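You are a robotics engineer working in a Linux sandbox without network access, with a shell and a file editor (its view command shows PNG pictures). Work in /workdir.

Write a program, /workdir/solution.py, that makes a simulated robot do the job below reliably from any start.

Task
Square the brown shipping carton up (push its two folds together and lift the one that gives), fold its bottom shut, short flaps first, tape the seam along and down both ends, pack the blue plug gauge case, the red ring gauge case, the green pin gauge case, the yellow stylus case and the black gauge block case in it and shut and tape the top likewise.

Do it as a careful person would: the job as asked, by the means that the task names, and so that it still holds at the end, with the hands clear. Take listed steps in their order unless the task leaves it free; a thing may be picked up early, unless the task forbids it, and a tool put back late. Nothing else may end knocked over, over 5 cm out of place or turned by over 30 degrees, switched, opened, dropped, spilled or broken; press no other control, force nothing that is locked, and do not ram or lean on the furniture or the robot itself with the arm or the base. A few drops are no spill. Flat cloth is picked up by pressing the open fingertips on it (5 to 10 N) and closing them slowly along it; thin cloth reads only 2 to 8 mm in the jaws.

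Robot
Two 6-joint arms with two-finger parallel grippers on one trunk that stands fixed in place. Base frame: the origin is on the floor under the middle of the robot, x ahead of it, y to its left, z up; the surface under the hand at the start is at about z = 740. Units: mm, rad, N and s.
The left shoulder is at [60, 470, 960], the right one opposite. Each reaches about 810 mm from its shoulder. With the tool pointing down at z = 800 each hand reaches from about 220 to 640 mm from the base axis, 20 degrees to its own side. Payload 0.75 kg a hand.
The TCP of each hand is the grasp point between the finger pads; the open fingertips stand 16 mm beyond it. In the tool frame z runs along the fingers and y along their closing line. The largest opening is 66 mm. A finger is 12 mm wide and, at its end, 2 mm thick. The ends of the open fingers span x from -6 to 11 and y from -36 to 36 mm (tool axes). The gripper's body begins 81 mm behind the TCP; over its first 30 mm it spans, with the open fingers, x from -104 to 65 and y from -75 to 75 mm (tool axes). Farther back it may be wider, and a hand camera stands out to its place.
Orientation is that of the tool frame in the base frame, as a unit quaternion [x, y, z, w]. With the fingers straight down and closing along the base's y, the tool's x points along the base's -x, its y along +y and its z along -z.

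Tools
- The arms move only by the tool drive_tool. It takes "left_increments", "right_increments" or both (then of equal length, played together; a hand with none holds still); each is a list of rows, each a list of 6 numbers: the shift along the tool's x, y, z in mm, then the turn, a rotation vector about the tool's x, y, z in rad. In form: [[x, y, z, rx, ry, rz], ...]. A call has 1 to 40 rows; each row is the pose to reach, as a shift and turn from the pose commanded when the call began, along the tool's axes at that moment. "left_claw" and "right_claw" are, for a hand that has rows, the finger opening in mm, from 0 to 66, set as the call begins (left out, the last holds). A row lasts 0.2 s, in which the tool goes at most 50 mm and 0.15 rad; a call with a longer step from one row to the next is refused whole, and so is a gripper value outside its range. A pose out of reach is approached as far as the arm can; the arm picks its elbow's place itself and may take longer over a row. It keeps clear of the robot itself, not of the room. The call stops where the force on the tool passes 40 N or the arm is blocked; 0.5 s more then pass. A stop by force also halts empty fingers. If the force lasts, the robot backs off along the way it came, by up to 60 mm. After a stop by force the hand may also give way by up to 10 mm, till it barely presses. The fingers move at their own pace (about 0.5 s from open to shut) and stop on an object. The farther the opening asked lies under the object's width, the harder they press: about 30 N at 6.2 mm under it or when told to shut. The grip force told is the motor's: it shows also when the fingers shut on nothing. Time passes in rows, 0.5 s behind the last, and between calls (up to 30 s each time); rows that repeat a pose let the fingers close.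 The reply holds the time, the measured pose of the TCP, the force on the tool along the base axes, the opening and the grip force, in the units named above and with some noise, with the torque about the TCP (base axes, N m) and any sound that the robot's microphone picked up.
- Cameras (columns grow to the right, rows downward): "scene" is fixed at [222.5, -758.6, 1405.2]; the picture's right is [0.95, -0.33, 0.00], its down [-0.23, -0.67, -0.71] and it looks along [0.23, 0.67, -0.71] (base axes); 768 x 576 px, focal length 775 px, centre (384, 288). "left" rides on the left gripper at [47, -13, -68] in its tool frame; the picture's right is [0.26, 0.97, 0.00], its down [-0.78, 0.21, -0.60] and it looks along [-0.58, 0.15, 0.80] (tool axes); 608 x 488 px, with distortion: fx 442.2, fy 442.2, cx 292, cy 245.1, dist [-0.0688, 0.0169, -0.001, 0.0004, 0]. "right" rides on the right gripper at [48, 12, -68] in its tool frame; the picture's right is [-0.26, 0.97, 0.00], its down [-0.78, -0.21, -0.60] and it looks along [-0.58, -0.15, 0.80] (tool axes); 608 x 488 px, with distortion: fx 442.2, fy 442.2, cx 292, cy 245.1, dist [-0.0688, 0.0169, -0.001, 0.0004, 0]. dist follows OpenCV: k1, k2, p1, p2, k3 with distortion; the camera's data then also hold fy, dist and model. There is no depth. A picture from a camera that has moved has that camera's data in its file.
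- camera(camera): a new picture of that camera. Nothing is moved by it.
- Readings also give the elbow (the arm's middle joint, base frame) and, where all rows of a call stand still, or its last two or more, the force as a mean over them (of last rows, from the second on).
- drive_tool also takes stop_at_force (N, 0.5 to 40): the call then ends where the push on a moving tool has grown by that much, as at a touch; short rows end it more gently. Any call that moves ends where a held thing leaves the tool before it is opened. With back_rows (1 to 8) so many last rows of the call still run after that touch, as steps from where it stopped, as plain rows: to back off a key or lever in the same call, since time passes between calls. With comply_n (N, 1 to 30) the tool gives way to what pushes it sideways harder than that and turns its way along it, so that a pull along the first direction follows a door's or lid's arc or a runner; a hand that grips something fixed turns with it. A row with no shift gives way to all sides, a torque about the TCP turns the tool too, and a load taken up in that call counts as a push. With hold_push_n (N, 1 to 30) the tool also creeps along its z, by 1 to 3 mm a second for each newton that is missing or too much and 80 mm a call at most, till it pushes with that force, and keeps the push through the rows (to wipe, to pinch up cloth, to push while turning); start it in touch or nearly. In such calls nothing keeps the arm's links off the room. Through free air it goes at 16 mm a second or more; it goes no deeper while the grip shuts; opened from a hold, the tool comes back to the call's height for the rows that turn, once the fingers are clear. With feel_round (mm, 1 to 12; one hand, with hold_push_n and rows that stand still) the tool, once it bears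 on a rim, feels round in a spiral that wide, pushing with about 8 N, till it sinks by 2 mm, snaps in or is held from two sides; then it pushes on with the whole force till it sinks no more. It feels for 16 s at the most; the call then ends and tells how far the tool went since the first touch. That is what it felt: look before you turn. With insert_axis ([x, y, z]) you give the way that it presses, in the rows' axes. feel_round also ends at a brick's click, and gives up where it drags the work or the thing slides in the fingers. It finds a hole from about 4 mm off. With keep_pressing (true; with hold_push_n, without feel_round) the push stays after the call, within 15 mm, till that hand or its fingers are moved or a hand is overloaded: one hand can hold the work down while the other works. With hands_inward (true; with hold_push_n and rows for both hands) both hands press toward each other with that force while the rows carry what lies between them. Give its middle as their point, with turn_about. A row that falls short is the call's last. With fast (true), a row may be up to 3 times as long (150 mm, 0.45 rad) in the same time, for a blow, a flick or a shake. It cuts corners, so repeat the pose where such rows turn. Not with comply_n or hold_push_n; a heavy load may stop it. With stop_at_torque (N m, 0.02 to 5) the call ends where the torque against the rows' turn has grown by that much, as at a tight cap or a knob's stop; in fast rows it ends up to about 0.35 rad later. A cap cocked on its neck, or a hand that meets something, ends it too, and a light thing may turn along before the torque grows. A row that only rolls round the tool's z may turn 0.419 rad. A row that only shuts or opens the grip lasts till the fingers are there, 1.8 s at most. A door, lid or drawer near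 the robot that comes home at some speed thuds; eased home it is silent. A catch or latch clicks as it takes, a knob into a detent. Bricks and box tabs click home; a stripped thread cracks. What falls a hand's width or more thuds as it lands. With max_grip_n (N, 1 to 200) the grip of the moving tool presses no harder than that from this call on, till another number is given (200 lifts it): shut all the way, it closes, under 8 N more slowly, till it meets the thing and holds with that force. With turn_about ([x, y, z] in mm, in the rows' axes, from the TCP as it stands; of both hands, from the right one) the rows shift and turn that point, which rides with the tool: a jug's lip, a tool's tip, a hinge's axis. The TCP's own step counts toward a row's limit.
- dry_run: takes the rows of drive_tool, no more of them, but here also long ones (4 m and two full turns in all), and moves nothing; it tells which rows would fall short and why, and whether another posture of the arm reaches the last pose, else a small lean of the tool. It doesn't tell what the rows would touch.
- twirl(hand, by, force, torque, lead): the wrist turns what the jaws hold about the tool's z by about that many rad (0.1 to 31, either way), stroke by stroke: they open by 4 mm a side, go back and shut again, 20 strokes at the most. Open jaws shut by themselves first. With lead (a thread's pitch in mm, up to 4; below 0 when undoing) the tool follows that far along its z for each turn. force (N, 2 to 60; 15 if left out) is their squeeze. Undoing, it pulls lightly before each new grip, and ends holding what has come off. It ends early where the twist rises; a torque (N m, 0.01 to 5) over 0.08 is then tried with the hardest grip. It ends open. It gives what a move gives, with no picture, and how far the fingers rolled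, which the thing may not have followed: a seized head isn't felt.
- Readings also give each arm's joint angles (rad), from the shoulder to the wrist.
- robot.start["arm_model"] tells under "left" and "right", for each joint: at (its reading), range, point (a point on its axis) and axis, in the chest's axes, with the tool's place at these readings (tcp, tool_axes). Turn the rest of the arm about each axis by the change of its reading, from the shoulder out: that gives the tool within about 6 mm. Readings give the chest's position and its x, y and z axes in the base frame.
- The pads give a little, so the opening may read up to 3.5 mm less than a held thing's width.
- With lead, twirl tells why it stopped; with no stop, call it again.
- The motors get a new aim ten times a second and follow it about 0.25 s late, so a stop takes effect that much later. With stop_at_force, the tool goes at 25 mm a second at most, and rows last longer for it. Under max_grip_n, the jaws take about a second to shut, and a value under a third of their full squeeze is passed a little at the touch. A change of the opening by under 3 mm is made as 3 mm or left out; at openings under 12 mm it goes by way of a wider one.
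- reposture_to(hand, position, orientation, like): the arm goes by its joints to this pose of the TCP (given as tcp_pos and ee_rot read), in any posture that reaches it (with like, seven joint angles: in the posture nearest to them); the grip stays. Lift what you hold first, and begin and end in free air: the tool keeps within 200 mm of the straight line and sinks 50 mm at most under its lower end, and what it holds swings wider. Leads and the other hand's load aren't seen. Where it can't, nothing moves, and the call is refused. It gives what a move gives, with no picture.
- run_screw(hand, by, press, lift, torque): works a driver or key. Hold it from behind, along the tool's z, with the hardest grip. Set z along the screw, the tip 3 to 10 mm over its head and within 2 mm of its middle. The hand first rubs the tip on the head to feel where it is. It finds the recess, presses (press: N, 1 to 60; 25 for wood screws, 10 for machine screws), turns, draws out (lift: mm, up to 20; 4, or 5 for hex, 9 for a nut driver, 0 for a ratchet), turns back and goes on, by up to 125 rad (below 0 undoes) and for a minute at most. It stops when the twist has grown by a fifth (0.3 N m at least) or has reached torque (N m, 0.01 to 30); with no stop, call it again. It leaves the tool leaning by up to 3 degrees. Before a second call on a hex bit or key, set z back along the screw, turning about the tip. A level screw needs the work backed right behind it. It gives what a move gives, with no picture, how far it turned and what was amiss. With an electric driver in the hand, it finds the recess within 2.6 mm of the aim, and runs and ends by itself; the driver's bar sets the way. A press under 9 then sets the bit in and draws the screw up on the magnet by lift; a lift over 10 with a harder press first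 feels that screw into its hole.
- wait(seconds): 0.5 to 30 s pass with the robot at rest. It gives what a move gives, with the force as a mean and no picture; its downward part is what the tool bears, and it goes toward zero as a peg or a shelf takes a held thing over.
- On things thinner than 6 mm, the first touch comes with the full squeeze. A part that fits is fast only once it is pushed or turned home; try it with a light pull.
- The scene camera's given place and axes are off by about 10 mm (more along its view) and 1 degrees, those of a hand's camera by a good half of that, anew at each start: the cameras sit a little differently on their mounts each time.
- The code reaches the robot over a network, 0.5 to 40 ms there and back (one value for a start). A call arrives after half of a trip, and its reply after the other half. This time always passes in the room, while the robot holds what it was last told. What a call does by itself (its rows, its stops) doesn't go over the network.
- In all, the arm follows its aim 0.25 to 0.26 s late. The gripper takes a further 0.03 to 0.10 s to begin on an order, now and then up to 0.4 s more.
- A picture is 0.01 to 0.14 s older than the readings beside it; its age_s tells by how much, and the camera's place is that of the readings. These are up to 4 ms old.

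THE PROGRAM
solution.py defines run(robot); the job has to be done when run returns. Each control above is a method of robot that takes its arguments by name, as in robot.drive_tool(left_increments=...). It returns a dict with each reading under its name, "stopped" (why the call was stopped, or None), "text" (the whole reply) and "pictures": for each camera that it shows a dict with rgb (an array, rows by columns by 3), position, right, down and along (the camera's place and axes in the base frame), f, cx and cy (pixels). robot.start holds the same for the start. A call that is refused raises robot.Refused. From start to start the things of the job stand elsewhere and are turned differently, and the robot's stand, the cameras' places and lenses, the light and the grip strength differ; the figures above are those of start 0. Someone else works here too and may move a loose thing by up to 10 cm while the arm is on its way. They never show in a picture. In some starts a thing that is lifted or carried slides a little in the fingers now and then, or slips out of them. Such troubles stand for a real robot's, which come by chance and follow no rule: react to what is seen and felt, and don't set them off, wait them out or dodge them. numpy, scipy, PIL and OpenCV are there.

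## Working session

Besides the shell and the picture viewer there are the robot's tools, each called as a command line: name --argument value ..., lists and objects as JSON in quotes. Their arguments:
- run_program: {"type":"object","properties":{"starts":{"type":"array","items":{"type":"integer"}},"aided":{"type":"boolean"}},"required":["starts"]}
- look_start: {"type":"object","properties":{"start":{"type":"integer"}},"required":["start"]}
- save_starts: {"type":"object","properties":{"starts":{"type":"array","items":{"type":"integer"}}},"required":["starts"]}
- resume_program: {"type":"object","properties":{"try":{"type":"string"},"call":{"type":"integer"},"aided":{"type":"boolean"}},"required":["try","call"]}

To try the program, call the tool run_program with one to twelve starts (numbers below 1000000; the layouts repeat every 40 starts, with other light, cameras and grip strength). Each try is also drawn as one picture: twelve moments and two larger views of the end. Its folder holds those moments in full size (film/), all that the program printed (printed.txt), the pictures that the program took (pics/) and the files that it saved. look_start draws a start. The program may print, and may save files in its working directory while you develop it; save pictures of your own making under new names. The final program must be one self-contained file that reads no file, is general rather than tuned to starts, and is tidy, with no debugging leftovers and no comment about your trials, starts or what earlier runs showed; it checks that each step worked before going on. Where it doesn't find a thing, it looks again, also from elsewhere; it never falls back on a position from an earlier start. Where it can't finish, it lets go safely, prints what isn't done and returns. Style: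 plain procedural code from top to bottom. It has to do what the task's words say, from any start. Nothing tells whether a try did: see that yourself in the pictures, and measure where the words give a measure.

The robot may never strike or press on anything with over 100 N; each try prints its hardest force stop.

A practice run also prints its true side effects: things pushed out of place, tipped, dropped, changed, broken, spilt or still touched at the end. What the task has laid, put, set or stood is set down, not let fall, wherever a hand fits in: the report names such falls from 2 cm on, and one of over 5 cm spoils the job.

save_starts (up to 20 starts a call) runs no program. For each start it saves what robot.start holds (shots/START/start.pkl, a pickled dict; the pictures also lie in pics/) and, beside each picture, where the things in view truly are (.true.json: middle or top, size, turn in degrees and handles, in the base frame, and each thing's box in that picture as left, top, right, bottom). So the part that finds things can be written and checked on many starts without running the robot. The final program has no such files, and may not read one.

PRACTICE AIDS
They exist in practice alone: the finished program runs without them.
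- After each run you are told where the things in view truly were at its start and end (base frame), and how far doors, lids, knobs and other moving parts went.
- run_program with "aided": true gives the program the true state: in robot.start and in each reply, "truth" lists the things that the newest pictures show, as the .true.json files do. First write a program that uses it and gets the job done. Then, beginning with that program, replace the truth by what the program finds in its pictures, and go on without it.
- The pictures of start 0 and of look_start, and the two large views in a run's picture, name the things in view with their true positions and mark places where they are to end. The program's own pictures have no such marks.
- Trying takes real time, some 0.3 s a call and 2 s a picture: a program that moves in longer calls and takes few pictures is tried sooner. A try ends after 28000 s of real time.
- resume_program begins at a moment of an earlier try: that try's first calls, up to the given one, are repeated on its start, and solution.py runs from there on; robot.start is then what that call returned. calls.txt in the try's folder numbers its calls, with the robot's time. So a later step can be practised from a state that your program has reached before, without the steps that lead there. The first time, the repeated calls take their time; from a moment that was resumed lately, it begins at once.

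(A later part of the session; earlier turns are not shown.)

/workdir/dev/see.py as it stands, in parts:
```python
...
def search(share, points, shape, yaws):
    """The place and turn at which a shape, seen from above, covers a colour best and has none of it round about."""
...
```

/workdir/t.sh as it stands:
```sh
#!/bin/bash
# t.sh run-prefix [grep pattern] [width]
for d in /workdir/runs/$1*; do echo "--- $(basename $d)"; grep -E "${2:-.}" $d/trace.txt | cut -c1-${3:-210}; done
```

```bash
cd /workdir; f(){ ./t.sh $1 . 260 | awk "/^#$2 /,/^#$3 /" | sed 's/|.*M\[/| M[/' | cut -c1-200; }; ./t.sh 068_start118 "held|seam" 200 | head -6; f 068_start118 146 155;  ./t.sh 068_start333 "held|seam" 200 | sed -n '1p;8,14p'; f 068_start333 429 438
```

```text
--- 068_start118
   . 140 held [28 245 5 0] 0.67 roller[365 -418 912] sw25 rock1 rel[267 11 -12]
   . 185 held [25 245 -4 0] 0.94 roller[356 -407 916] sw24 rock1 rel[265 3 -8]
   . 205 held [24 245 -5 4] 0.9 roller[384 -410 917] sw23 rock5 rel[271 28 -6]
   . 209 seam 0.19621307 -1.5 -1.15
   . 232 seam 0.013377784 1.0 0.29
#146 approach<strip l[395 -73 926] e[2 1 5] F[2 -1 20] w65   | M[384 -151 871] y-6 t0,90 roller[366 -418 913] sw24 rock1 rel[267 9 -11]
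#147 strip<tape_up r[378 -309 995] e[-13 -135 22] F[-5 -1 -9] w22   | M[384 -151 871] y-6 t0,90 roller[387 -313 992] sw25 rock1 rel[161 19 69]
#148 strip<tape_up r[392 -174 975] e[0 0 2] F[-3 -3 -9] w22   | M[384 -151 871] y-6 t0,90 roller[400 -180 972] sw24 rock1 rel[26 19 49]
#149 listen<strip r[387 -259 917] e[5 31 3] F[-1 3 7] w23   | M[384 -151 871] y-6 t0,90 roller[395 -240 935] sw25 rock-6 rel[87 20 11]
#150 listen<strip r[382 -299 908] e[0 -9 -7] F[-3 1 -8] w22   | M[384 -151 871] y-6 t0,90 roller[390 -310 897] sw25 rock3 rel[157 22 -27]
#151 listen<strip r[381 -264 901] e[-1 2 2] F[-1 -9 3] w23   | M[384 -144 871] y-7 t0,90 roller[386 -279 876] sw25 rock6 rel[134 18 -48]
#152 listen<strip r[385 -258 888] e[2 -3 -1] F[0 -7 -6] w23   | M[384 -144 871] y-7 t0,90 roller[388 -283 871] sw25 rock7 rel[138 20 -52]
#153 strip<tape_up r[365 -421 910] e[0 0 0] F[0 0 -1] w22   | M[384 -144 871] y-7 t0,90 roller[369 -439 906] sw26 rock4 rel[295 19 -17]
#154 strip<tape_up l[394 -72 969] e[1 2 -2] F[0 -1 -3] w66   | M[383 -143 871] y-7 t0,90 roller[371 -439 906] sw25 rock4 rel[295 22 -18]
   . 154 heard  |  | 
  !!  Trouble('the tape does not stick all along') ['tape_up:419', 'strip:401', 'check:29']
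#156 draw_back<recover r[353 -423 1079] e[0 0 -2] F[-4 0 -15] w22   | M[383 -143 871] y-7 t0,90 roller[360 -441 1076] sw25 rock4 rel[298 11 152]
#158 draw_back<recover l[394 -72 973] e[0 0 0] F[-2 1 -1] w66   | M[383 -143 871] y-7 t0,90 roller[360 -441 1077] sw25 rock4 rel[298 11 153]
#159 draw_back<recover l[399 -36 1086] e[1 1 -2] F[-7 8 -4] w66   | M[383 -143 871] y-7 t0,90 roller[360 -441 1077] sw25 rock4 rel[298 11 153]
   . 160 lay [0 -45] 18 11.05
#161 lay_gun<set_down r[593 -565 765] e[0 -1 0] F[1 1 -1] w22   | M[383 -143 871] y-7 t0,90 roller[595 -578 762] sw26 rock3 rel[408 260 -162]
#162 lay_gun<set_down r[348 -533 822] e[16 0 57] F[1 -1 3] w22   | M[383 -143 871] y-7 t0,90 roller[586 -571 769] sw-66 rock1 rel[401 251 -154]
#163 lay_gun<set_down r[334 -535 765] e[2 -2 1] F[1 0 3] w22   | M[383 -143 871] y-7 t-0,90 roller[580 -568 770] sw-81 rock0 rel[399 245 -153]
#164 release_gun<lay_gun r[332 -534 764] e[1 -1 -1] F[1 1 2] w50   | M[383 -143 871] y-7 t-0,90 
#165 release_gun<lay_gun r[331 -535 854] e[-1 -1 -1] F[0 0 -4] w50   | M[383 -143 871] y-7 t0,90 
   . 171 locate flaps [383 -142] [-7 86 56 90 54 90] q0.90 | M[383 -143 871] y-7 t0,90
   . 173 gun [441 -518 0] [86 89] [439 -517 769] y0
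   . 175 again [-2 1 0] 0.94
#176 grip_gun<take_gun r[343 -535 763] e[-1 0 1] F[1 0 3] w54   | M[383 -143 871] y-7 t0,90 
#177 grip_gun<take_gun r[342 -535 763] e[-2 0 0] F[0 -1 7] w22   | M[383 -143 871] y-7 t0,90 
#178 take_gun<tape_up r[416 -536 1039] e[0 -1 -14] F[1 0 -7] w22   | M[383 -143 871] y-7 t0,90 roller[546 -571 843] sw-25 rock0 rel[407 211 -80]
#179 take_gun<tape_up r[415 -535 1047] e[-1 -1 -6] F[0 0 -8] w22   | M[383 -143 871] y-7 t0,90 roller[544 -571 851] sw-25 rock0 rel[407 209 -72]
#180 hang_gun<tape_up r[353 -409 907] e[0 1 -3] F[4 2 0] w22   | M[383 -143 871] y-7 t0,90 roller[491 -417 956] sw23 rock1 rel[260 138 33]
#182 measure_gun<hang_gun r[353 -410 910] e[1 0 0] F[-4 0 -9] w22   | M[383 -143 871] y-7 t0,90 roller[358 -409 915] sw24 rock0 rel[267 6 -8]
#184 measure_gun<hang_gun r[351 -411 909] e[-2 -1 -1] F[-6 0 -9] w22   | M[383 -143 871] y-7 t0,90 roller[356 -407 916] sw24 rock1 rel[265 3 -8]
   . 185 held [25 245 -4 0] 0.94 roller[356 -407 916] sw24 rock1 rel[265 3 -8]
   . 189 locate flaps [385 -144] [-6 87 53 90 56 90] q0.84 | M[383 -143 871] y-7 t0,90
#191 approach<strip l[392 -65 926] e[-1 -1 5] F[3 0 18] w65   | M[383 -143 871] y-7 t0,90 roller[357 -408 916] sw25 rock1 rel[266 4 -7]
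#192 strip<tape_up r[364 -290 994] e[-11 -127 20] F[-5 -1 -9] w22   | M[384 -143 871] y-7 t0,90 roller[368 -294 995] sw24 rock1 rel[152 2 71]
#193 strip<tape_up r[375 -164 972] e[0 -2 -1] F[-4 -4 -9] w22   | M[384 -143 871] y-7 t0,90 roller[377 -168 974] sw25 rock0 rel[25 -4 51]
#194 listen<strip r[370 -249 916] e[4 31 1] F[0 2 6] w23  rip, rip, rip | M[384 -143 871] y-7 t0,90 roller[375 -233 934] sw24 rock-6 rel[90 1 10]
#195 listen<strip r[364 -288 905] e[-2 -9 -10] F[-3 3 -6] w22  rip | M[384 -143 871] y-7 t0,90 roller[372 -306 894] sw23 rock5 rel[164 7 -30]
#196 listen<strip r[367 -254 902] e[1 0 2] F[-3 -9 2] w23  rip, rip | M[385 -140 871] y-6 t-0,90 roller[373 -273 879] sw23 rock6 rel[133 3 -45]
#197 listen<strip r[368 -249 887] e[1 -5 -2] F[0 -8 -6] w23  snap | M[385 -140 871] y-6 t0,90 roller[373 -277 874] sw23 rock7 rel[137 4 -50]
#198 strip<tape_up r[351 -413 910] e[0 -1 0] F[0 0 -1] w22   | M[384 -140 871] y-6 t0,90 roller[359 -437 915] sw23 rock6 rel[298 7 -9]
#199 strip<tape_up l[392 -65 970] e[0 0 -1] F[0 1 -3] w66   | M[384 -137 871] y-6 t0,90 roller[359 -436 913] sw23 rock5 rel[300 6 -10]
   . 199 heard rip, rip, riprip | rip, rip | snap
#200 hang_gun<tape_up r[356 -412 908] e[-3 1 -2] F[-4 -1 -9] w22   | M[384 -137 871] y-6 t0,90 roller[365 -434 915] sw23 rock5 rel[297 12 -9]
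#202 measure_gun<hang_gun r[359 -412 910] e[0 0 0] F[-4 0 -8] w22   | M[384 -137 871] y-6 t0,90 roller[376 -430 917] sw23 rock5 rel[292 23 -6]
#204 measure_gun<hang_gun r[359 -412 910] e[1 1 0] F[-5 1 -9] w22   | M[384 -137 871] y-6 t0,90 roller[384 -410 917] sw23 rock5 rel[271 28 -6]
   . 205 held [24 245 -5 4] 0.9 roller[384 -410 917] sw23 rock5 rel[271 28 -6]
   . 209 locate flaps [386 -137] [-5 87 90 90 90 90] q0.83 | M[384 -137 871] y-6 t0,90
   . 209 seam 0.19621307 -1.5 -1.15
#211 approach<strip l[333 -61 929] e[1 0 6] F[0 1 20] w0   | M[384 -137 871] y-6 t0,90 roller[385 -411 919] sw23 rock5 rel[272 30 -5]
#212 strip<tape_up r[370 -159 989] e[-21 -201 101] F[-4 -3 -9] w22   | M[384 -137 871] y-6 t-0,90 roller[367 -166 986] sw25 rock2 rel[31 -14 63]
#213 strip<tape_up r[392 43 888] e[1 0 0] F[-6 -10 -10] w22   | M[384 -137 871] y-6 t-0,90 roller[389 36 888] sw25 rock1 rel[-173 -14 -36]
#214 listen<strip r[373 -99 927] e[18 173 12] F[3 5 10] w22  rip, rip, rip, rip, rip | M[384 -137 871] y-6 t0,90 roller[377 -79 934] sw24 rock-5 rel[-57 -13 11]
#215 listen<strip r[359 -241 917] e[4 31 2] F[0 1 5] w23  rip, rip, rip, rip, rip, rip | M[384 -137 871] y-6 t0,90 roller[362 -222 935] sw24 rock-6 rel[87 -13 11]
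#216 listen<strip r[360 -277 913] e[5 -5 -2] F[-4 -1 1] w23  rip | M[384 -137 871] y-6 t-0,90 roller[364 -264 926] sw24 rock-5 rel[128 -7 3]
#217 listen<strip r[363 -251 901] e[6 -4 1] F[-2 -17 5] w23  rip, rip | M[389 -135 871] y-4 t0,90 roller[368 -266 875] sw23 rock6 rel[132 -11 -49]
#218 listen<strip r[362 -245 886] e[3 -8 -2] F[-1 -9 -6] w23  snap | M[390 -134 871] y-4 t-0,90 roller[366 -271 870] sw23 rock7 rel[138 -14 -54]
#219 strip<tape_up r[348 -406 909] e[2 0 -1] F[0 0 -1] w22   | M[389 -134 871] y-4 t-0,90 roller[355 -428 909] sw23 rock5 rel[295 -13 -15]
#220 strip<tape_up l[333 -61 971] e[1 1 -2] F[0 1 -3] w0   | M[387 -134 871] y-4 t-0,90 roller[353 -430 909] sw23 rock5 rel[298 -13 -15]
   . 220 heard rip, rip, rip, rip, riprip, rip, rip, rip, rip, riprip | rip, rip | snap
   . 221 lay [0 -45] 18 12.87
#222 lay_gun<tape_up r[584 -564 763] e[1 0 -2] F[0 1 -2] w22   | M[387 -134 871] y-4 t-0,90 roller[589 -581 763] sw23 rock4 rel[431 233 -160]
#223 lay_gun<tape_up r[341 -534 802] e[9 -1 38] F[0 0 3] w22   | M[387 -134 871] y-4 t0,90 roller[580 -572 770] sw-71 rock1 rel[422 224 -154]
#224 lay_gun<tape_up r[333 -534 766] e[1 -1 2] F[2 0 2] w22   | M[387 -134 871] y-4 t0,90 roller[576 -570 769] sw-80 rock1 rel[421 220 -155]
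#225 release_gun<lay_gun r[331 -534 764] e[-1 0 -1] F[1 -1 3] w50   | M[387 -134 871] y-4 t0,90 
#226 release_gun<lay_gun r[330 -534 852] e[-2 -1 -2] F[0 0 -4] w50   | M[387 -134 871] y-4 t-0,90 
   . 228 gun [437 -517 0] [89 97] [435 -517 769] y-1 old
   . 232 locate flaps [387 -130] [-5 87 90 90 90 90] q0.75 | M[387 -134 871] y-4 t-0,90
   . 232 seam 0.013377784 1.0 0.29
   . 234 tint [-22 310 228] [0 -1 -2 -1 -2 0 0 0 -1 -2 -3 -5 -5 -4 -2 20 20 20]
   . 236 tint [-25 -302 224] [21 21 23 6 9 13 15 16 18 19 19 20 20 19 26 20 20 20]
=== step 6 turn_over call 236 t=641 real 1700
   . 236 place [385 -165 0] 11.64
#239 approach<quarter_turn l[438 -1 886] e[-1 0 -1] F[-3 2 1] w40 r[417 -264 887] e[-1 1 0] F[-5 0 4] w40   | M[387 -134 871] y-4 t-0,90 
#240 quarter_turn<turn_over l[437 -13 885] e[-1 0 -2] F[-6 4 2] w40 r[418 -253 886] e[0 1 0] F[-5 -1 3] w40   | M[387 -129 871] y-4 t-0,90 
#241 quarter_turn<turn_over l[439 -14 885] e[1 1 -2] F[-4 15 4] w40 r[419 -253 886] e[1 -1 -1] F[-3 -12 5] w39   | M[389 -129 871] y-4 t-0,90 
#242 quarter_turn<turn_over l[331 -44 871] e[0 2 -3] F[2 10 2] w40 r[329 -284 874] e[-1 0 0] F[2 -9 2] w39   | M[343 -163 831] y0 t-1,0 
#243 quarter_turn<turn_over l[330 -45 866] e[0 1 2] F[-3 16 6] w40 r[328 -285 863] e[-2 -1 0] F[-4 -11 4] w40   | M[343 -163 824] y-0 t0,0 
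#244 quarter_turn<turn_over l[330 -32 864] e[0 0 -1] F[5 -4 -4] w40 r[329 -297 864] e[-2 0 0] F[-3 1 2] w40   | M[342 -164 824] y-0 t0,-0 
#245 quarter_turn<turn_over l[330 -27 934] e[0 -1 -1] F[4 -4 -3] w40 r[329 -303 931] e[-1 0 -3] F[1 0 -3] w40   | M[342 -163 824] y-0 t0,-0 
   . 249 locate side [343 -164] [0 87 90 90 90 90] q0.85 | M[342 -163 824] y-0 t0,-0
   . 249 place [385 -195 0] 20.92
#252 approach<quarter_turn l[386 -31 868] e[1 0 0] F[-4 2 2] w40 r[385 -297 868] e[0 -1 -1] F[2 -1 1] w40   | M[342 -163 824] y-0 t0,-0 
#253 quarter_turn<turn_over l[385 -43 867] e[0 0 -1] F[-5 5 3] w40 r[386 -285 868] e[0 0 -1] F[3 0 1] w40   | M[342 -163 824] y-0 t0,-0 
#254 quarter_turn<turn_over l[386 -44 867] e[1 1 -1] F[-7 19 4] w40 r[386 -284 867] e[1 -2 -1] F[5 -14 0] w40   | M[343 -163 824] y-0 t0,0 
#255 quarter_turn<turn_over l[341 -74 841] e[1 2 -4] F[2 8 0] w40 r[338 -314 845] e[-2 0 1] F[2 -9 1] w40   | M[383 -194 799] y-1 t-1,-90 
#256 quarter_turn<turn_over l[342 -75 835] e[1 2 2] F[-3 19 7] w40 r[339 -315 836] e[-1 -1 2] F[-8 -12 12] w40   | M[383 -194 793] y-1 t0,-90 
#257 quarter_turn<turn_over l[339 -62 834] e[-1 0 0] F[4 -5 -4] w40 r[340 -327 835] e[0 1 0] F[-3 1 3] w40   | M[384 -194 793] y-1 t-0,-90 
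#258 quarter_turn<turn_over l[339 -56 905] e[-2 0 0] F[3 -5 -4] w40 r[339 -334 902] e[-1 0 -2] F[4 0 -4] w40   | M[384 -194 793] y-1 t-0,-90 
   . 262 locate bottom [382 -192] [0 89 3 -3 0 2] q0.83 | M[384 -194 793] y-1 t-0,-90
=== step 7 spread call 262 t=694 real 1830
#265 approach<spread l[319 -158 910] e[-2 -1 1] F[2 -2 4] w0 r[443 -142 909] e[0 1 0] F[1 0 3] w0   | M[383 -194 793] y-1 t-0,-90 
#266 spread l[277 -154 904] e[12 2 7] F[8 -9 0] w0 r[494 -137 898] e[-6 6 1] F[-11 -3 2] w0   | M[382 -188 793] y3 t-0,-90 
   . 268 peek left right
#269 spread l[297 -156 908] e[-1 0 0] F[-4 9 1] w0 r[467 -143 906] e[0 0 -3] F[8 4 0] w0   | M[382 -189 792] y2 t-0,-90 
   . 271 peek left right
#272 spread l[312 -156 977] e[-1 0 -2] F[-3 5 -3] w0 r[453 -143 977] e[1 0 -2] F[0 -1 -2] w0   | M[382 -189 792] y2 t-0,-90 
   . 276 locate bottom [384 -190] [5 89 -12 -1 -17 3] q0.88 | M[382 -189 792] y2 t-0,-90
=== step 8 make_room call 276 t=718 real 1892
   . 276 aside [0 0]
=== step 9 pack call 276 t=718 real 1892
   . 276 relay blue (180, 0) [320 19 30] 0 10.0
   . 278 again blue [-27 -40 6] 0.84 [465 172 758] y-92
  !!  Trouble('the blue case has been moved') ['pack:600', 'relay:589', 'take_case:560', 'check:29']
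#280 draw_back<recover r[544 -368 1042] e[0 0 0] F[-2 1 -2] w66   | M[382 -189 792] y2 t0,-90 
#281 draw_back<recover r[545 -408 1151] e[-1 -1 -1] F[-10 3 -4] w66   | M[382 -189 792] y2 t0,-90 
#283 draw_back<recover l[491 206 805] e[0 0 0] F[-2 1 -1] w66   | M[382 -189 792] y2 t0,-90 
#284 draw_back<recover l[491 206 1003] e[0 0 -1] F[-8 6 -5] w66   | M[382 -189 793] y2 t0,-90 
   . 290 locate bottom [381 -189] [3 90 -10 3 -16 1] q0.77 | M[382 -189 793] y2 t0,-90
   . 292 relay blue (0, 0) [320 20 210] 0 9.85
   . 294 again blue [1 -1 -1] 1.0 [465 172 758] y-92
#295 take_case<relay l[467 171 754] e[-1 0 -2] F[0 0 2] w66   | M[382 -189 793] y2 t0,-90 
#296 take_case<relay l[467 172 752] e[-1 0 -3] F[1 0 6] w35   | M[382 -189 793] y2 t0,-90 
#297 take_case<relay l[469 170 826] e[1 -1 0] F[-1 1 -5] w35   | M[382 -189 793] y2 t0,-90 
#299 put_case<relay l[317 19 763] e[-2 -1 -1] F[2 -1 1] w35   | M[382 -189 792] y2 t-0,-90 
#300 put_case<relay l[316 19 749] e[-2 0 -1] F[1 0 4] w35   | M[382 -189 792] y2 t-0,-90 
#301 put_case<relay l[315 22 744] e[-3 2 -5] F[-2 4 1] w66   | M[382 -189 792] y2 t-0,-90 
#302 put_case<relay l[316 19 811] e[-2 0 -1] F[-2 2 -3] w66   | M[382 -189 792] y2 t-0,-90 
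   . 305 again blue [-4 -1 1] 1.0 [317 20 754] y120
#306 take_case<pack r[314 16 750] e[0 -2 -2] F[-1 -3 1] w66   | M[382 -189 793] y2 t-0,-90 
#307 take_case<pack r[315 21 753] e[0 3 1] F[-4 -9 2] w66   | M[382 -189 793] y2 t-0,-90 
#308 take_case<pack r[314 18 749] e[0 0 -2] F[5 10 -3] w66   | M[382 -189 793] y2 t-0,-90 
#309 take_case<pack r[313 19 750] e[-1 0 -1] F[2 4 1] w35   | M[382 -189 793] y2 t-0,-90 
#310 take_case<pack r[313 19 820] e[-1 1 -2] F[-1 0 -6] w35   | M[382 -189 793] y2 t-0,-90 
#312 put_case<pack r[409 -185 782] e[1 -1 1] F[1 1 1] w35   | M[382 -189 793] y2 t-0,-90 
#313 put_case<pack r[410 -187 762] e[1 -3 2] F[-1 -2 8] w35   | M[382 -189 793] y2 t-0,-90 
#314 put_case<pack r[409 -188 759] e[0 -3 -2] F[-1 0 2] w54   | M[382 -189 793] y2 t-0,-90 
#315 put_case<pack r[411 -185 828] e[2 -1 -2] F[0 0 -4] w54   | M[382 -189 793] y2 t-0,-90 
#317 pack r[411 -185 959] e[2 -1 -1] F[2 0 -3] w54   | M[382 -189 792] y2 t0,-90 
   . 317 packed blue 0.87958866
=== step 10 pack call 317 t=809 real 2075
   . 317 relay red (0, 0) [320 20 210] 0 9.95
   . 319 again red [-1 -1 -1] 1.0 [512 120 759] y-90
#320 take_case<relay l[510 121 753] e[-1 0 -3] F[0 0 2] w66   | M[382 -189 792] y2 t-0,-90 
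#321 take_case<relay l[511 121 755] e[-1 0 -1] F[11 -8 -2] w66   | M[382 -189 792] y2 t-0,-90 
#322 take_case<relay l[511 121 756] e[-1 0 0] F[9 -6 0] w47   | M[382 -189 792] y2 t-0,-90 
#323 take_case<relay l[511 121 825] e[-1 0 0] F[-1 2 -5] w47   | M[382 -189 792] y2 t-0,-90 
#325 put_case<relay l[317 20 763] e[-1 1 -1] F[0 -2 0] w47   | M[382 -189 793] y2 t0,-90 
#326 put_case<relay l[317 20 752] e[-1 0 3] F[1 -1 12] w47   | M[382 -189 793] y2 t0,-90 
#327 put_case<relay l[316 22 746] e[-2 3 -4] F[-2 4 1] w66   | M[382 -189 793] y2 t0,-90 
#328 put_case<relay l[317 20 810] e[-1 1 -1] F[0 1 -3] w66   | M[382 -189 793] y2 t0,-90 
   . 331 again red [-1 1 3] 0.83 [317 20 755] y30
#332 take_case<pack r[316 19 751] e[-1 -1 -1] F[1 3 1] w66   | M[382 -189 793] y2 t0,-90 
#333 take_case<pack r[317 19 750] e[-1 -1 -1] F[0 0 8] w48   | M[382 -189 793] y2 t0,-90 
#334 take_case<pack r[315 19 819] e[-2 -1 -2] F[-1 0 -5] w48   | M[382 -189 793] y2 t0,-90 
#336 put_case<pack r[345 -164 783] e[-1 -2 0] F[2 1 0] w48   | M[382 -189 793] y2 t-0,-90 
#337 put_case<pack r[345 -165 764] e[-1 -2 0] F[0 -2 8] w48   | M[382 -189 793] y2 t-0,-90 
#338 put_case<pack r[344 -164 765] e[-3 -1 1] F[-6 -3 7] w65   | M[382 -189 793] y2 t-0,-90 
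#339 put_case<pack r[345 -165 832] e[-1 -2 -2] F[-1 -1 -4] w66   | M[382 -189 793] y2 t-0,-90 
#341 pack r[347 -163 961] e[1 0 -3] F[0 0 -4] w66   | M[382 -189 793] y2 t0,-90 
   . 341 packed red 0.79767525
=== step 11 pack call 341 t=866 real 2215
   . 341 relay green (90, 0) [320 20 120] 0 9.95
   . 343 again green [0 -2 1] 0.86 [350 120 760] y-90
#344 take_case<relay l[348 120 755] e[-2 0 -1] F[2 -2 2] w66   | M[382 -189 793] y2 t0,-90 
#345 take_case<relay l[348 121 754] e[-2 1 -1] F[1 0 7] w51   | M[382 -189 793] y2 t0,-90 
#346 take_case<relay l[349 120 823] e[-1 0 -2] F[-2 1 -5] w51   | M[382 -190 792] y2 t-0,-90 
#348 put_case<relay l[317 20 762] e[-1 1 -1] F[1 -2 1] w51   | M[382 -189 793] y2 t0,-90 
#349 put_case<relay l[317 19 750] e[-1 0 1] F[0 0 8] w51   | M[382 -189 793] y2 t0,-90 
#350 put_case<relay l[317 20 747] e[-1 1 -2] F[1 -2 2] w66   | M[382 -189 793] y2 t0,-90 
#351 put_case<relay l[318 19 809] e[0 0 -3] F[0 1 -3] w66   | M[382 -189 793] y2 t0,-90 
   . 354 again green [-4 2 0] 0.79 [318 20 756] y30
#355 take_case<pack r[317 19 752] e[0 -1 0] F[2 2 2] w66   | M[382 -189 793] y2 t0,-90 
#356 take_case<pack r[317 19 750] e[-1 -2 -2] F[-2 -6 3] w47   | M[382 -189 793] y2 t0,-90 
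#357 take_case<pack r[318 21 820] e[0 1 -2] F[-1 0 -5] w47   | M[382 -189 793] y2 t0,-90 
#358 put_case<pack r[348 10 964] e[-1 228 1] F[-2 -2 -2] w0 stopped in row 6 (right hand): the held thing left the tool; the comma thud | M[382 -189 793] y2 t0,-90 
  !!  Trouble('stopped in row 6 (right hand): the held thing left the tool; the commanded pose is now the measured one') ['pack:607', 'put_case:573', 'travel:328', 'move:219', 'play:190']
#361 draw_back<recover r[348 9 965] e[0 -1 0] F[-4 -7 -3] w12   | M[382 -189 793] y2 t0,-90 
#362 draw_back<recover r[339 5 1052] e[0 0 -2] F[-6 -10 -5] w12   | M[382 -189 793] y2 t0,-90 
#364 draw_back<recover l[251 339 1057] e[0 0 0] F[0 1 0] w66   | M[382 -189 793] y2 t0,-90 
#365 draw_back<recover l[222 376 1223] e[-1 -1 -1] F[-1 -2 -5] w66   | M[382 -189 793] y2 t0,-90 
   . 371 locate bottom [381 -189] [3 91 -9 3 -16 2] q0.77 | M[382 -190 793] y2 t-0,-90
  !!  Trouble('the green case is not to be seen') ['pack:598', 'locate_case:519']
#383 draw_back<recover r[384 -188 1019] e[0 0 0] F[2 1 0] w66   | M[382 -190 792] y2 t-0,-90 
#384 draw_back<recover r[400 -202 1112] e[0 -1 -1] F[-9 -2 -4] w66   | M[382 -190 792] y2 t-0,-90 
#386 draw_back<recover l[115 -31 1024] e[0 0 0] F[0 -3 2] w66   | M[382 -190 792] y2 t-0,-90 
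#387 draw_back<recover l[115 -30 1172] e[0 0 -2] F[1 11 -8] w66   | M[382 -190 792] y2 t-0,-90 
   . 393 locate bottom [381 -189] [3 90 -9 3 -16 2] q0.78 | M[382 -190 793] y2 t-0,-90
  !!  Trouble('the green case is not to be seen') ['pack:598', 'locate_case:519']
#405 draw_back<recover r[383 -187 1020] e[0 0 0] F[2 1 1] w66   | M[382 -189 792] y2 t-0,-90 
#406 draw_back<recover r[399 -200 1113] e[-1 0 -1] F[-10 -2 -2] w66   | M[382 -190 792] y2 t-0,-90 
#408 draw_back<recover l[114 -29 1027] e[0 0 0] F[1 -4 2] w66   | M[382 -190 792] y2 t-0,-90 
#409 draw_back<recover l[114 -29 1174] e[0 0 -2] F[1 10 -7] w66   | M[382 -190 792] y2 t-0,-90 
   . 415 locate bottom [381 -189] [3 90 -9 3 -16 1] q0.76 | M[382 -190 793] y2 t-0,-90
  !!  Trouble('the green case is not to be seen') ['pack:598', 'locate_case:519']
#427 draw_back<recover r[381 -188 1020] e[0 0 0] F[2 1 0] w66   | M[382 -189 792] y2 t-0,-90 
#428 draw_back<recover r[396 -201 1113] e[-1 0 -1] F[-10 -4 -4] w66   | M[382 -190 792] y2 t-0,-90 
#430 draw_back<recover l[112 -30 1025] e[0 0 0] F[0 -4 2] w66   | M[382 -190 792] y2 t-0,-90 
#431 draw_back<recover l[112 -30 1172] e[0 0 -2] F[1 9 -8] w66   | M[382 -190 792] y2 t-0,-90 
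   . 437 locate bottom [381 -189] [3 90 -9 3 -16 2] q0.77 | M[382 -190 793] y2 t-0,-90
GAVE UP
--- 068_start333
   . 488 held [23 244 0 6] 0.84 roller[402 -422 919] sw21 rock5 rel[253 26 74]
   . 492 seam 0.14839862 -0.5 0.0
   . 519 seam 0.012099154 1.0 -0.57
#429 approach<strip l[384 -91 848] e[-1 1 6] F[-1 5 19] w65   | M[373 -171 792] y1 t-0,-90 roller[388 -427 917] sw22 rock1 rel[256 12 72]
#430 strip<tape_up r[395 -302 916] e[1 -111 22] F[-2 -1 -8] w22   | M[373 -171 792] y0 t-0,-90 roller[392 -307 913] sw22 rock1 rel[136 18 69]
#431 strip<tape_up r[393 -191 895] e[0 -1 1] F[-5 -3 -7] w22   | M[373 -171 792] y0 t-0,-90 roller[391 -199 892] sw22 rock1 rel[28 17 47]
#432 listen<strip r[399 -275 839] e[1 33 3] F[0 1 7] w23   | M[373 -171 792] y0 t-0,-90 roller[396 -259 855] sw22 rock-6 rel[88 22 10]
#433 listen<strip r[394 -318 827] e[-3 -10 -9] F[-4 4 -5] w22   | M[373 -171 792] y0 t-0,-90 roller[394 -334 814] sw21 rock4 rel[162 19 -31]
#434 listen<strip r[399 -288 822] e[4 -5 1] F[0 -16 3] w23   | M[373 -171 792] y0 t-0,-90 roller[395 -306 795] sw22 rock7 rel[135 21 -50]
#435 listen<strip r[399 -282 809] e[4 -9 -1] F[0 -10 -4] w23   | M[373 -171 792] y0 t-0,-90 roller[395 -308 793] sw22 rock7 rel[137 21 -52]
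#436 strip<tape_up r[395 -441 911] e[0 0 1] F[-5 -1 -8] w23   | M[373 -171 792] y0 t-0,-90 roller[392 -470 911] sw21 rock6 rel[299 17 67]
#437 strip<tape_up l[385 -91 889] e[-1 0 -3] F[0 1 -3] w66   | M[373 -171 792] y1 t-0,-90 roller[391 -470 911] sw22 rock6 rel[299 14 67]
   . 437 heard  |  | 
  !!  Trouble('the tape does not stick all along') ['tape_up:419', 'strip:401', 'check:29']
#439 draw_back<recover r[396 -443 1060] e[0 -1 -1] F[-5 -2 -12] w22   | M[373 -171 792] y1 t-0,-90 roller[393 -471 1060] sw21 rock6 rel[300 16 216]
#441 draw_back<recover l[385 -92 893] e[0 0 1] F[1 -2 0] w66   | M[373 -171 792] y1 t-0,-90 roller[393 -468 1061] sw22 rock5 rel[298 16 216]
#442 draw_back<recover l[386 -55 1075] e[2 2 -2] F[-6 6 -4] w66   | M[373 -171 792] y1 t-0,-90 roller[393 -468 1061] sw22 rock5 rel[298 16 216]
   . 443 lay [-60 -45] 30 12.1
#444 lay_gun<set_down r[655 -658 769] e[0 -2 4] F[11 -3 -1] w22   | M[373 -171 792] y1 t-0,-90 roller[650 -680 770] sw22 rock4 rel[512 271 -75]
#445 lay_gun<set_down r[418 -646 838] e[21 0 74] F[2 -1 2] w22   | M[373 -171 792] y1 t0,-90 roller[637 -666 768] sw-59 rock1 rel[498 257 -76]
#446 lay_gun<set_down r[399 -646 766] e[2 -1 2] F[1 -1 3] w22   | M[373 -171 792] y1 t0,-90 roller[628 -667 769] sw-79 rock0 rel[499 249 -76]
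#447 release_gun<lay_gun r[396 -645 763] e[-1 0 -1] F[-1 1 1] w50   | M[373 -171 792] y1 t0,-90 
#448 release_gun<lay_gun r[396 -646 853] e[-1 -1 -1] F[0 1 -3] w50   | M[373 -171 792] y1 t0,-90 
   . 454 locate bottom [384 -168] [1 91 57 90 56 90] q0.89 | M[373 -171 792] y1 t-0,-90
   . 456 gun [498 -622 5] [92 96] [484 -624 769] y4
   . 458 again [-3 1 0] 0.89
#459 grip_gun<take_gun r[403 -647 763] e[-1 0 0] F[0 -1 2] w54   | M[373 -171 792] y1 t-0,-90 
#460 grip_gun<take_gun r[403 -647 762] e[-1 0 -1] F[-3 1 3] w22   | M[373 -171 792] y1 t-0,-90 
#461 take_gun<tape_up r[475 -642 1036] e[0 0 -17] F[1 0 -8] w22   | M[373 -171 792] y1 t-0,-90 roller[610 -665 851] sw-28 rock0 rel[497 231 6]
#462 take_gun<tape_up r[476 -642 1046] e[0 -1 -7] F[0 1 -7] w22   | M[373 -171 792] y1 t-0,-90 roller[609 -667 861] sw-27 rock1 rel[499 230 16]
#463 hang_gun<tape_up r[387 -438 908] e[-2 0 -2] F[4 0 -1] w22   | M[373 -171 792] y1 t0,-90 roller[524 -449 963] sw21 rock1 rel[280 147 119]
#465 measure_gun<hang_gun r[391 -439 910] e[2 -1 0] F[-4 0 -8] w22   | M[373 -171 792] y1 t-0,-90 roller[395 -432 918] sw21 rock0 rel[261 19 73]
#467 measure_gun<hang_gun r[388 -438 910] e[-1 0 0] F[-6 0 -7] w22   | M[373 -171 792] y1 t-0,-90 roller[380 -422 918] sw22 rock0 rel[252 4 73]
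   . 468 held [23 243 -1 1] 0.85 roller[380 -422 918] sw22 rock0 rel[252 4 73]
   . 472 locate bottom [387 -168] [1 89 54 90 58 90] q0.90 | M[373 -171 792] y1 t0,-90
#474 approach<strip l[386 -88 847] e[1 1 5] F[0 6 20] w66   | M[373 -171 792] y1 t-0,-90 roller[383 -422 918] sw21 rock1 rel[252 6 73]
#475 strip<tape_up r[390 -299 914] e[4 -110 20] F[1 -1 -6] w22   | M[373 -171 792] y1 t-0,-90 roller[385 -306 915] sw21 rock1 rel[136 10 70]
#476 strip<tape_up r[386 -188 895] e[0 0 1] F[-3 -2 -8] w22   | M[373 -171 792] y1 t-0,-90 roller[380 -195 896] sw22 rock1 rel[25 6 51]
#477 listen<strip r[390 -274 837] e[-1 31 1] F[-1 2 6] w23  rip, rip, rip | M[373 -171 792] y1 t-0,-90 roller[385 -262 854] sw21 rock-6 rel[91 10 9]
#478 listen<strip r[387 -315 826] e[-4 -10 -10] F[-4 4 -5] w22  rip | M[373 -171 792] y1 t-0,-90 roller[384 -334 814] sw21 rock4 rel[164 9 -31]
#479 listen<strip r[390 -283 822] e[2 -2 1] F[0 -13 3] w23  rip | M[373 -170 792] y1 t-0,-90 roller[385 -303 798] sw21 rock7 rel[133 10 -47]
#480 listen<strip r[390 -277 808] e[3 -7 -2] F[1 -9 -6] w23  snap | M[373 -170 792] y1 t-0,-90 roller[384 -306 794] sw22 rock6 rel[136 9 -51]
#481 strip<tape_up r[391 -438 911] e[1 1 1] F[-5 -1 -7] w23   | M[373 -170 792] y1 t-0,-90 roller[384 -468 914] sw22 rock6 rel[298 7 70]
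#482 strip<tape_up l[388 -88 891] e[2 1 -1] F[-1 1 -4] w66   | M[373 -169 792] y1 t0,-90 roller[386 -465 914] sw21 rock6 rel[297 10 69]
   . 482 heard rip, rip, riprip | rip | snap
#483 hang_gun<tape_up r[391 -439 908] e[0 -1 -2] F[5 0 1] w23   | M[373 -169 792] y1 t0,-90 roller[398 -466 917] sw22 rock6 rel[298 21 72]
#485 measure_gun<hang_gun r[392 -439 910] e[1 0 0] F[-4 1 -8] w22   | M[373 -169 792] y1 t0,-90 roller[410 -445 919] sw21 rock5 rel[277 34 74]
#487 measure_gun<hang_gun r[391 -439 910] e[0 0 0] F[-3 0 -7] w22   | M[373 -169 792] y1 t0,-90 roller[402 -422 919] sw21 rock5 rel[253 26 74]
   . 488 held [23 244 0 6] 0.84 roller[402 -422 919] sw21 rock5 rel[253 26 74]
   . 492 locate bottom [386 -166] [1 89 90 90 90 90] q0.85 | M[373 -169 792] y1 t0,-90
   . 492 seam 0.14839862 -0.5 0.0
#494 approach<strip l[326 -97 850] e[2 1 5] F[0 2 21] w0   | M[373 -169 792] y1 t0,-90 roller[404 -424 919] sw22 rock5 rel[255 28 74]
#495 strip<tape_up r[383 -263 912] e[2 -276 102] F[6 -1 -1] w22   | M[373 -169 792] y1 t0,-90 roller[375 -287 906] sw22 rock5 rel[118 1 61]
#496 strip<tape_up r[381 13 810] e[0 0 0] F[-4 -6 -7] w22   | M[373 -169 792] y1 t0,-90 roller[372 -12 808] sw23 rock5 rel[-157 1 -36]
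#497 listen<strip r[382 -129 849] e[-2 174 13] F[4 4 7] w22  rip, rip, rip, rip, rip | M[373 -169 792] y1 t0,-90 roller[378 -116 855] sw21 rock-4 rel[-52 5 10]
#498 listen<strip r[384 -272 838] e[0 31 2] F[-3 2 4] w23  rip, rip, rip, rip, rip | M[373 -169 792] y1 t0,-90 roller[383 -258 854] sw20 rock-5 rel[90 9 9]
#499 listen<strip r[381 -313 828] e[-3 -9 -9] F[-4 3 -5] w22  rip | M[373 -169 792] y1 t0,-90 roller[382 -333 811] sw20 rock5 rel[165 7 -34]
#500 listen<strip r[387 -284 821] e[3 -5 0] F[1 -17 4] w23  rip | M[373 -169 792] y1 t0,-90 roller[386 -302 795] sw21 rock7 rel[134 11 -50]
#501 listen<strip r[387 -277 807] e[3 -9 -2] F[0 -10 -5] w23  snap, rip, snap, rip, snap, rip, snap, rip | M[373 -169 792] y1 t0,-90 roller[387 -306 791] sw20 rock7 rel[137 12 -54]
#502 strip<tape_up r[392 -435 910] e[0 1 0] F[-3 -2 -9] w23   | M[373 -169 792] y1 t0,-90 roller[390 -466 911] sw21 rock6 rel[297 14 67]
#503 strip<tape_up l[325 -97 893] e[1 1 -1] F[-1 1 -3] w0   | M[373 -169 792] y1 t0,-90 roller[392 -463 911] sw21 rock6 rel[295 15 66]
   . 503 heard rip, rip, rip, rip, riprip, rip, rip, rip, riprip | rip | snap, rip, snap, rip, snap, rip, snap, rip
   . 504 lay [-75 -45] 30 16.85
#505 lay_gun<tape_up r[636 -658 764] e[-1 -1 -1] F[13 -5 -2] w22   | M[373 -169 792] y1 t0,-90 roller[630 -679 765] sw22 rock4 rel[513 251 -79]
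#506 lay_gun<tape_up r[400 -646 839] e[22 0 75] F[2 0 1] w22   | M[373 -169 792] y1 t0,-90 roller[621 -668 767] sw-59 rock1 rel[502 242 -77]
#507 lay_gun<tape_up r[379 -646 765] e[1 -1 1] F[2 -1 1] w22   | M[373 -169 792] y1 t0,-90 roller[612 -667 768] sw-79 rock0 rel[500 233 -76]
#508 release_gun<lay_gun r[378 -645 763] e[-1 0 -1] F[1 1 2] w50   | M[373 -169 792] y1 t0,-90 
#509 release_gun<lay_gun r[378 -647 853] e[-1 -1 -1] F[-1 0 -4] w50   | M[373 -169 792] y1 t0,-90 
   . 511 gun [479 -623 5] [77 87] [467 -624 769] y4 old
   . 515 locate bottom [383 -166] [1 91 90 90 90 90] q0.61 | M[373 -169 792] y1 t0,-90
   . 515 locate bottom [383 -165] [1 91 90 90 90 90] q0.62 | M[373 -169 792] y1 t0,-90
   . 515 locate bottom [383 -165] [1 91 90 90 90 90] q0.62 | M[373 -169 792] y1 t0,-90
   . 515 locate bottom [383 -165] [1 91 90 90 90 90] q0.62 | M[373 -169 792] y1 t0,-90
   . 515 locate bottom [383 -165] [1 91 90 90 90 90] q0.62 | M[373 -169 792] y1 t0,-90
   . 515 locate bottom [383 -165] [1 91 90 90 90 90] q0.62 | M[373 -169 792] y1 t0,-90
   . 515 locate bottom [383 -165] [1 91 90 90 90 90] q0.62 | M[373 -169 792] y1 t0,-90
   . 519 locate bottom [383 -166] [1 91 90 90 90 90] q0.74 | M[373 -169 792] y1 t0,-90
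   . 519 seam 0.012099154 1.0 -0.57
   . 521 tint [77 296 218] [5 7 5 6 6 8 9 11 13 15 16 18 18 18 17 21 20 20]
   . 523 tint [-22 -310 217] [20 20 22 9 12 14 16 17 18 19 19 20 20 20 24 20 19 19]
=== step 16 gun_back call 523 t=1399 real 3533
   . 525 gun [480 -622 5] [75 97] [467 -624 769] y4
   . 527 gun [480 -623 5] [75 95] [467 -624 769] y4
   . 529 again [-1 1 0] 0.83
#530 grip_gun<draw_gun r[426 -643 762] e[-1 1 -1] F[2 -1 2] w54   | M[373 -169 792] y1 t-0,-90 
#531 grip_gun<draw_gun r[426 -643 762] e[-1 1 -1] F[-1 2 5] w22   | M[373 -169 792] y1 t-0,-90 
#532 draw_gun<gun_back r[502 -596 762] e[-1 0 -2] F[-6 1 -1] w22   | M[373 -169 792] y1 t-0,-90 
#533 release_gun<draw_gun r[503 -595 762] e[-1 1 -2] F[-3 1 0] w50   | M[373 -169 792] y1 t-0,-90 
#534 release_gun<draw_gun r[503 -595 853] e[0 1 -1] F[-1 0 -3] w50   | M[373 -169 792] y1 t-0,-90 
   . 536 gun [556 -576 5] [74 87] [544 -577 769] y4
=== step 17 finish call 536 t=1420 real 3578
=== end call 538 t=1429 real 3589
```

```bash
cd /workdir; cat > tmp/lat.py <<'E'
import re,sys,glob
for d in sorted(sum([glob.glob(f'/workdir/runs/{a}*') for a in sys.argv[1:]],[])):
    held=loc=seam='';lat=[]
    for l in open(d+'/trace.txt'):
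        m=re.search(r'held (\[.*?\]) (\S+) .*?sw(\S+)',l)
        if m: held=f'{m[1]} q{m[2]} sw{m[3]}'; seam=''
        m=re.search(r'locate (\w+) \[(\S+) (\S+)\] \[(\S+) .*q(\S+) .*M\[(\S+) (\S+) .*?y(\S+)',l)
        if m: loc=f'{m[1][:3]} dx{int(m[2])-int(m[6])} dy{int(m[3])-int(m[7])} da{int(m[4])-int(m[8])}'
        m=re.search(r'seam (\S+) (\S+)',l)
        if m: seam=f's{float(m[2]):.0f}' if float(m[1])>0.05 else ''
        m=re.search(r'listen<strip r\[.*?\] e\[(\S+) .*sw(\S+) .*rel\[(\S+) (\S+) (\S+)\]',l)
        if m: lat.append(f'{m[3]}:{m[4]}')
        m=re.search(r'\. (\d+) heard (.*)',l)
        if m:
            print(d[-12:],m[1],held,loc,seam,' '.join(lat),[p.count('rip') for p in m[2].split('|')],m[2].count('snap')); lat=[]
E
python3 tmp/lat.py 067 068
```

```text
067_start202 148 [26 243 -2 0] q0.83 sw25 fla dx3 dy0 da0  87:-2 169:5 133:1 135:4 [4, 2, 0] 1
067_start202 169 [24 245 -4 4] q0.66 sw24 fla dx4 dy1 da1 s-1 -60:-4 86:-5 119:-5 135:-8 140:-11 [11, 2, 0] 1
067_start333 196 [25 245 0 4] q0.62 sw24 fla dx14 dy3 da0  92:6 157:6 133:8 133:7 [4, 1, 0] 0
067_start333 246 [24 246 0 5] q0.58 sw23 fla dx14 dy1 da-1 s-2 92:4 160:4 133:2 137:0 [4, 1, 1] 1
067_start333 267 [26 245 -1 5] q0.82 sw25 fla dx12 dy3 da0 s0 -54:8 87:9 160:11 135:4 140:5 [12, 2, 0] 1
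067_start385 170 [25 242 -2 0] q0.73 sw24 fla dx0 dy-1 da0  88:-2 160:2 133:-2 138:2 [4, 2, 0] 1
067_start385 227 [26 245 -2 0] q0.7 sw24 fla dx3 dy0 da-1 s-2 89:-1 163:4 132:0 137:4 [4, 2, 0] 1
067_start385 248 [25 246 -1 4] q0.68 sw24 fla dx1 dy2 da1 s0 -53:2 88:7 141:10 135:4 138:4 [11, 2, 0] 1
067_start400 147 [24 245 -3 -1] q0.86 sw23 fla dx-6 dy-8 da0  90:-3 161:5 133:2 137:3 [4, 2, 0] 1
067_start400 168 [23 246 -3 5] q0.62 sw23 fla dx-6 dy-4 da0 s-0 -58:-7 89:-7 129:-4 133:-5 139:-9 [12, 2, 0] 1
067_start451 139 [24 243 -2 0] q0.82 sw23 fla dx1 dy-1 da0  90:0 166:8 133:6 138:7 [4, 2, 0] 1
067_start451 160 [23 246 -1 4] q0.73 sw23 fla dx2 dy2 da2 s-1 -55:2 91:6 167:8 136:6 139:4 [12, 2, 0] 1
067_start451 388 [26 244 -2 0] q0.75 sw25 bot dx0 dy1 da0  91:2 166:2 135:2 138:2 [4, 2, 0] 1
067_start451 409 [26 246 -2 4] q0.69 sw25 bot dx0 dy1 da-1 s0 -56:-4 90:-3 165:1 134:2 140:3 [11, 2, 0] 1
068_start118 154 [28 245 5 0] q0.67 sw25 fla dx3 dy-2 da0  87:20 157:22 134:18 138:20 [0, 0, 0] 0
068_start118 199 [25 245 -4 0] q0.94 sw24 fla dx2 dy-1 da1  90:1 164:7 133:3 137:4 [4, 2, 0] 1
068_start118 220 [24 245 -5 4] q0.9 sw23 fla dx2 dy0 da1 s-2 -57:-13 87:-13 128:-7 132:-11 138:-14 [12, 2, 0] 1
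068_start202 153 [29 245 -4 -1] q0.89 sw29 fla dx4 dy0 da-1  91:-7 167:2 133:-3 138:1 [4, 2, 0] 1
068_start202 174 [29 246 -4 3] q0.79 sw29 fla dx4 dy1 da1 s-2 -57:-4 88:-4 152:-5 135:-11 138:-15 [9, 2, 0] 1
068_start202 445 [30 246 -2 -1] q0.8 sw30 bot dx3 dy-2 da1  91:1 167:5 134:2 137:0 [4, 2, 1] 2
068_start202 466 [29 248 -4 3] q0.86 sw29 bot dx2 dy0 da0 s-0 -57:-7 89:-7 169:-3 134:-4 136:-4 [11, 2, 1] 2
068_start247 182 [26 243 -2 0] q0.93 sw25 fla dx-5 dy4 da0  90:0 160:3 134:1 136:3 [4, 1, 0] 1
068_start247 203 [26 244 0 5] q0.88 sw25 fla dx-5 dy7 da0 s-2 -60:4 81:0 116:4 133:2 139:6 [11, 2, 0] 1
068_start333 175 [23 242 0 1] q0.88 sw22 fla dx14 dy0 da0  89:9 160:6 133:5 138:8 [4, 2, 0] 1
068_start333 196 [24 244 1 6] q0.86 sw23 fla dx13 dy2 da1 s0 -52:8 88:9 138:9 135:6 137:4 [12, 2, 0] 1
068_start333 437 [25 241 4 1] q0.86 sw21 bot dx13 dy0 da-1  88:22 162:19 135:21 137:21 [0, 0, 0] 0
068_start333 482 [23 243 -1 1] q0.85 sw22 bot dx14 dy3 da0  91:10 164:9 133:10 136:9 [4, 1, 0] 1
068_start333 503 [23 244 0 6] q0.84 sw21 bot dx13 dy3 da0 s-0 -52:5 90:9 165:7 134:11 137:12 [11, 1, 4] 4
068_start385 152 [29 250 -2 0] q0.9 sw28 fla dx3 dy-1 da0  91:4 164:5 133:4 137:5 [4, 2, 0] 1
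068_start385 173 [29 251 -2 4] q0.89 sw29 fla dx2 dy0 da2 s-2 -50:5 90:9 164:10 135:5 138:4 [11, 2, 0] 1
068_start400 153 [23 243 -3 0] q0.87 sw23 fla dx-5 dy-6 da-1  89:0 161:-3 133:-3 139:-5 [4, 2, 0] 1
068_start400 174 [25 246 1 6] q0.99 sw23 fla dx-5 dy-5 da1 s-1 -54:7 88:10 128:7 133:4 136:3 [11, 2, 0] 1
068_start483 180 [24 243 1 0] q0.93 sw21 fla dx2 dy-5 da1  92:12 160:11 133:10 138:12 [4, 2, 0] 1
068_start483 201 [23 245 -3 4] q0.86 sw22 fla dx3 dy-2 da1 s-2 -56:-2 88:0 124:4 135:-3 138:-4 [12, 2, 0] 1
068_start483 465 [23 242 -1 0] q0.94 sw21 bot dx1 dy-3 da-1  89:6 160:4 135:9 138:8 [4, 1, 1] 2
068_start483 523 [22 244 -3 0] q0.94 sw21 bot dx0 dy1 da0 s0 88:-1 154:-3 135:-5 139:-6 [4, 2, 3] 4
068_start483 581 [22 245 -3 0] q0.94 sw22 bot dx1 dy0 da0 s0 86:-4 151:-6 134:-5 138:-6 [4, 2, 3] 4
068_start483 639 [22 245 -4 0] q0.92 sw21 bot dx1 dy1 da0 s0 86:-5 152:-8 134:-7 138:-7 [4, 1, 0] 1
```

```bash
cd /workdir; cat tmp/vw.py; ./t.sh 068_start333 "measure_gun|held" 200 | sed 's/|.*M\[/| M[/' | cut -c1-170 | sed -n 8,13p; ./t.sh 068_start118 "measure_gun|held" 200 | sed 's/|.*M\[/| M[/' | cut -c1-170 | sed -n 2,4p; ls runs/068_start333/view_04[12]* runs/068_start118/view_01[34]*
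```

```text
import sys,pickle,glob; sys.path.insert(0,'/workdir/dev')
from job import *
np.set_printoptions(precision=2,suppress=True,linewidth=200)
def load(run):
    d=glob.glob(f'/workdir/runs/{run}')[0]; s=pickle.load(open(d+'/last.pkl','rb')); V=[pickle.load(open(f,'rb')) for f in sorted(glob.glob(d+'/view_*.pkl'))]; S.clear(); S.update(s); S['now']=dict(left_gripper_width=66,right_gripper_width=66); return V
def overlay(v,colour,faces,scale=1):
    im=v['rgb'].copy(); m,k=patch(v,colour); im[k==0]=im[k==0]//2+np.uint8([0,0,70])
    im[cv2.morphologyEx(m,cv2.MORPH_GRADIENT,np.ones((2,2)))>0]=(0,255,0)
    for f in np.int32(np.round(project(v,rims(faces)))): cv2.polylines(im,[f],True,(255,0,255),1)
    return im[...,::-1]
def sheet(ims,cols,name='a.png'):
    ims=list(ims)
    while len(ims)%cols: ims.append(np.zeros_like(ims[0]))
    cv2.imwrite(name,np.vstack([np.hstack(ims[i:i+cols]) for i in range(0,len(ims),cols)]))
#420 measure_gun<hang_gun r[394 -442 911] e[0 -1 1] F[-5 0 -9] w22   | M[373 -171 792] y1 t0,-90 roller[399 -435 917] sw21 rock1 rel[265 23 72]
#422 measure_gun<hang_gun r[393 -441 910] e[-1 0 0] F[-5 1 -9] w22   | M[373 -171 792] y1 t0,-90 roller[385 -427 917] sw21 rock0 rel[256 9 72]
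   . 423 held [25 241 4 1] 0.86 roller[385 -427 917] sw21 rock0 rel[256 9 72]
#465 measure_gun<hang_gun r[391 -439 910] e[2 -1 0] F[-4 0 -8] w22   | M[373 -171 792] y1 t-0,-90 roller[395 -432 918] sw21 rock0 rel[261 19 73]
#467 measure_gun<hang_gun r[388 -438 910] e[-1 0 0] F[-6 0 -7] w22   | M[373 -171 792] y1 t-0,-90 roller[380 -422 918] sw22 rock0 rel[252 4 73]
   . 468 held [23 243 -1 1] 0.85 roller[380 -422 918] sw22 rock0 rel[252 4 73]
#137 measure_gun<hang_gun r[362 -422 910] e[1 1 0] F[-4 1 -10] w22   | M[381 -151 871] y-6 t-0,90 roller[370 -420 917] sw24 rock1 rel[268 16 -7]
#139 measure_gun<hang_gun r[360 -423 910] e[-1 -1 0] F[-5 0 -9] w22   | M[381 -151 871] y-6 t0,90 roller[365 -418 912] sw25 rock1 rel[267 11 -12]
   . 140 held [28 245 5 0] 0.67 roller[365 -418 912] sw25 rock1 rel[267 11 -12]
runs/068_start118/view_0130.pkl
runs/068_start118/view_0138.pkl
runs/068_start118/view_0140.pkl
runs/068_start118/view_0142.pkl
runs/068_start118/view_0144.pkl
runs/068_start333/view_0411.pkl
runs/068_start333/view_0413.pkl
runs/068_start333/view_0421.pkl
runs/068_start333/view_0423.pkl
runs/068_start333/view_0425.pkl
runs/068_start333/view_0427.pkl
```

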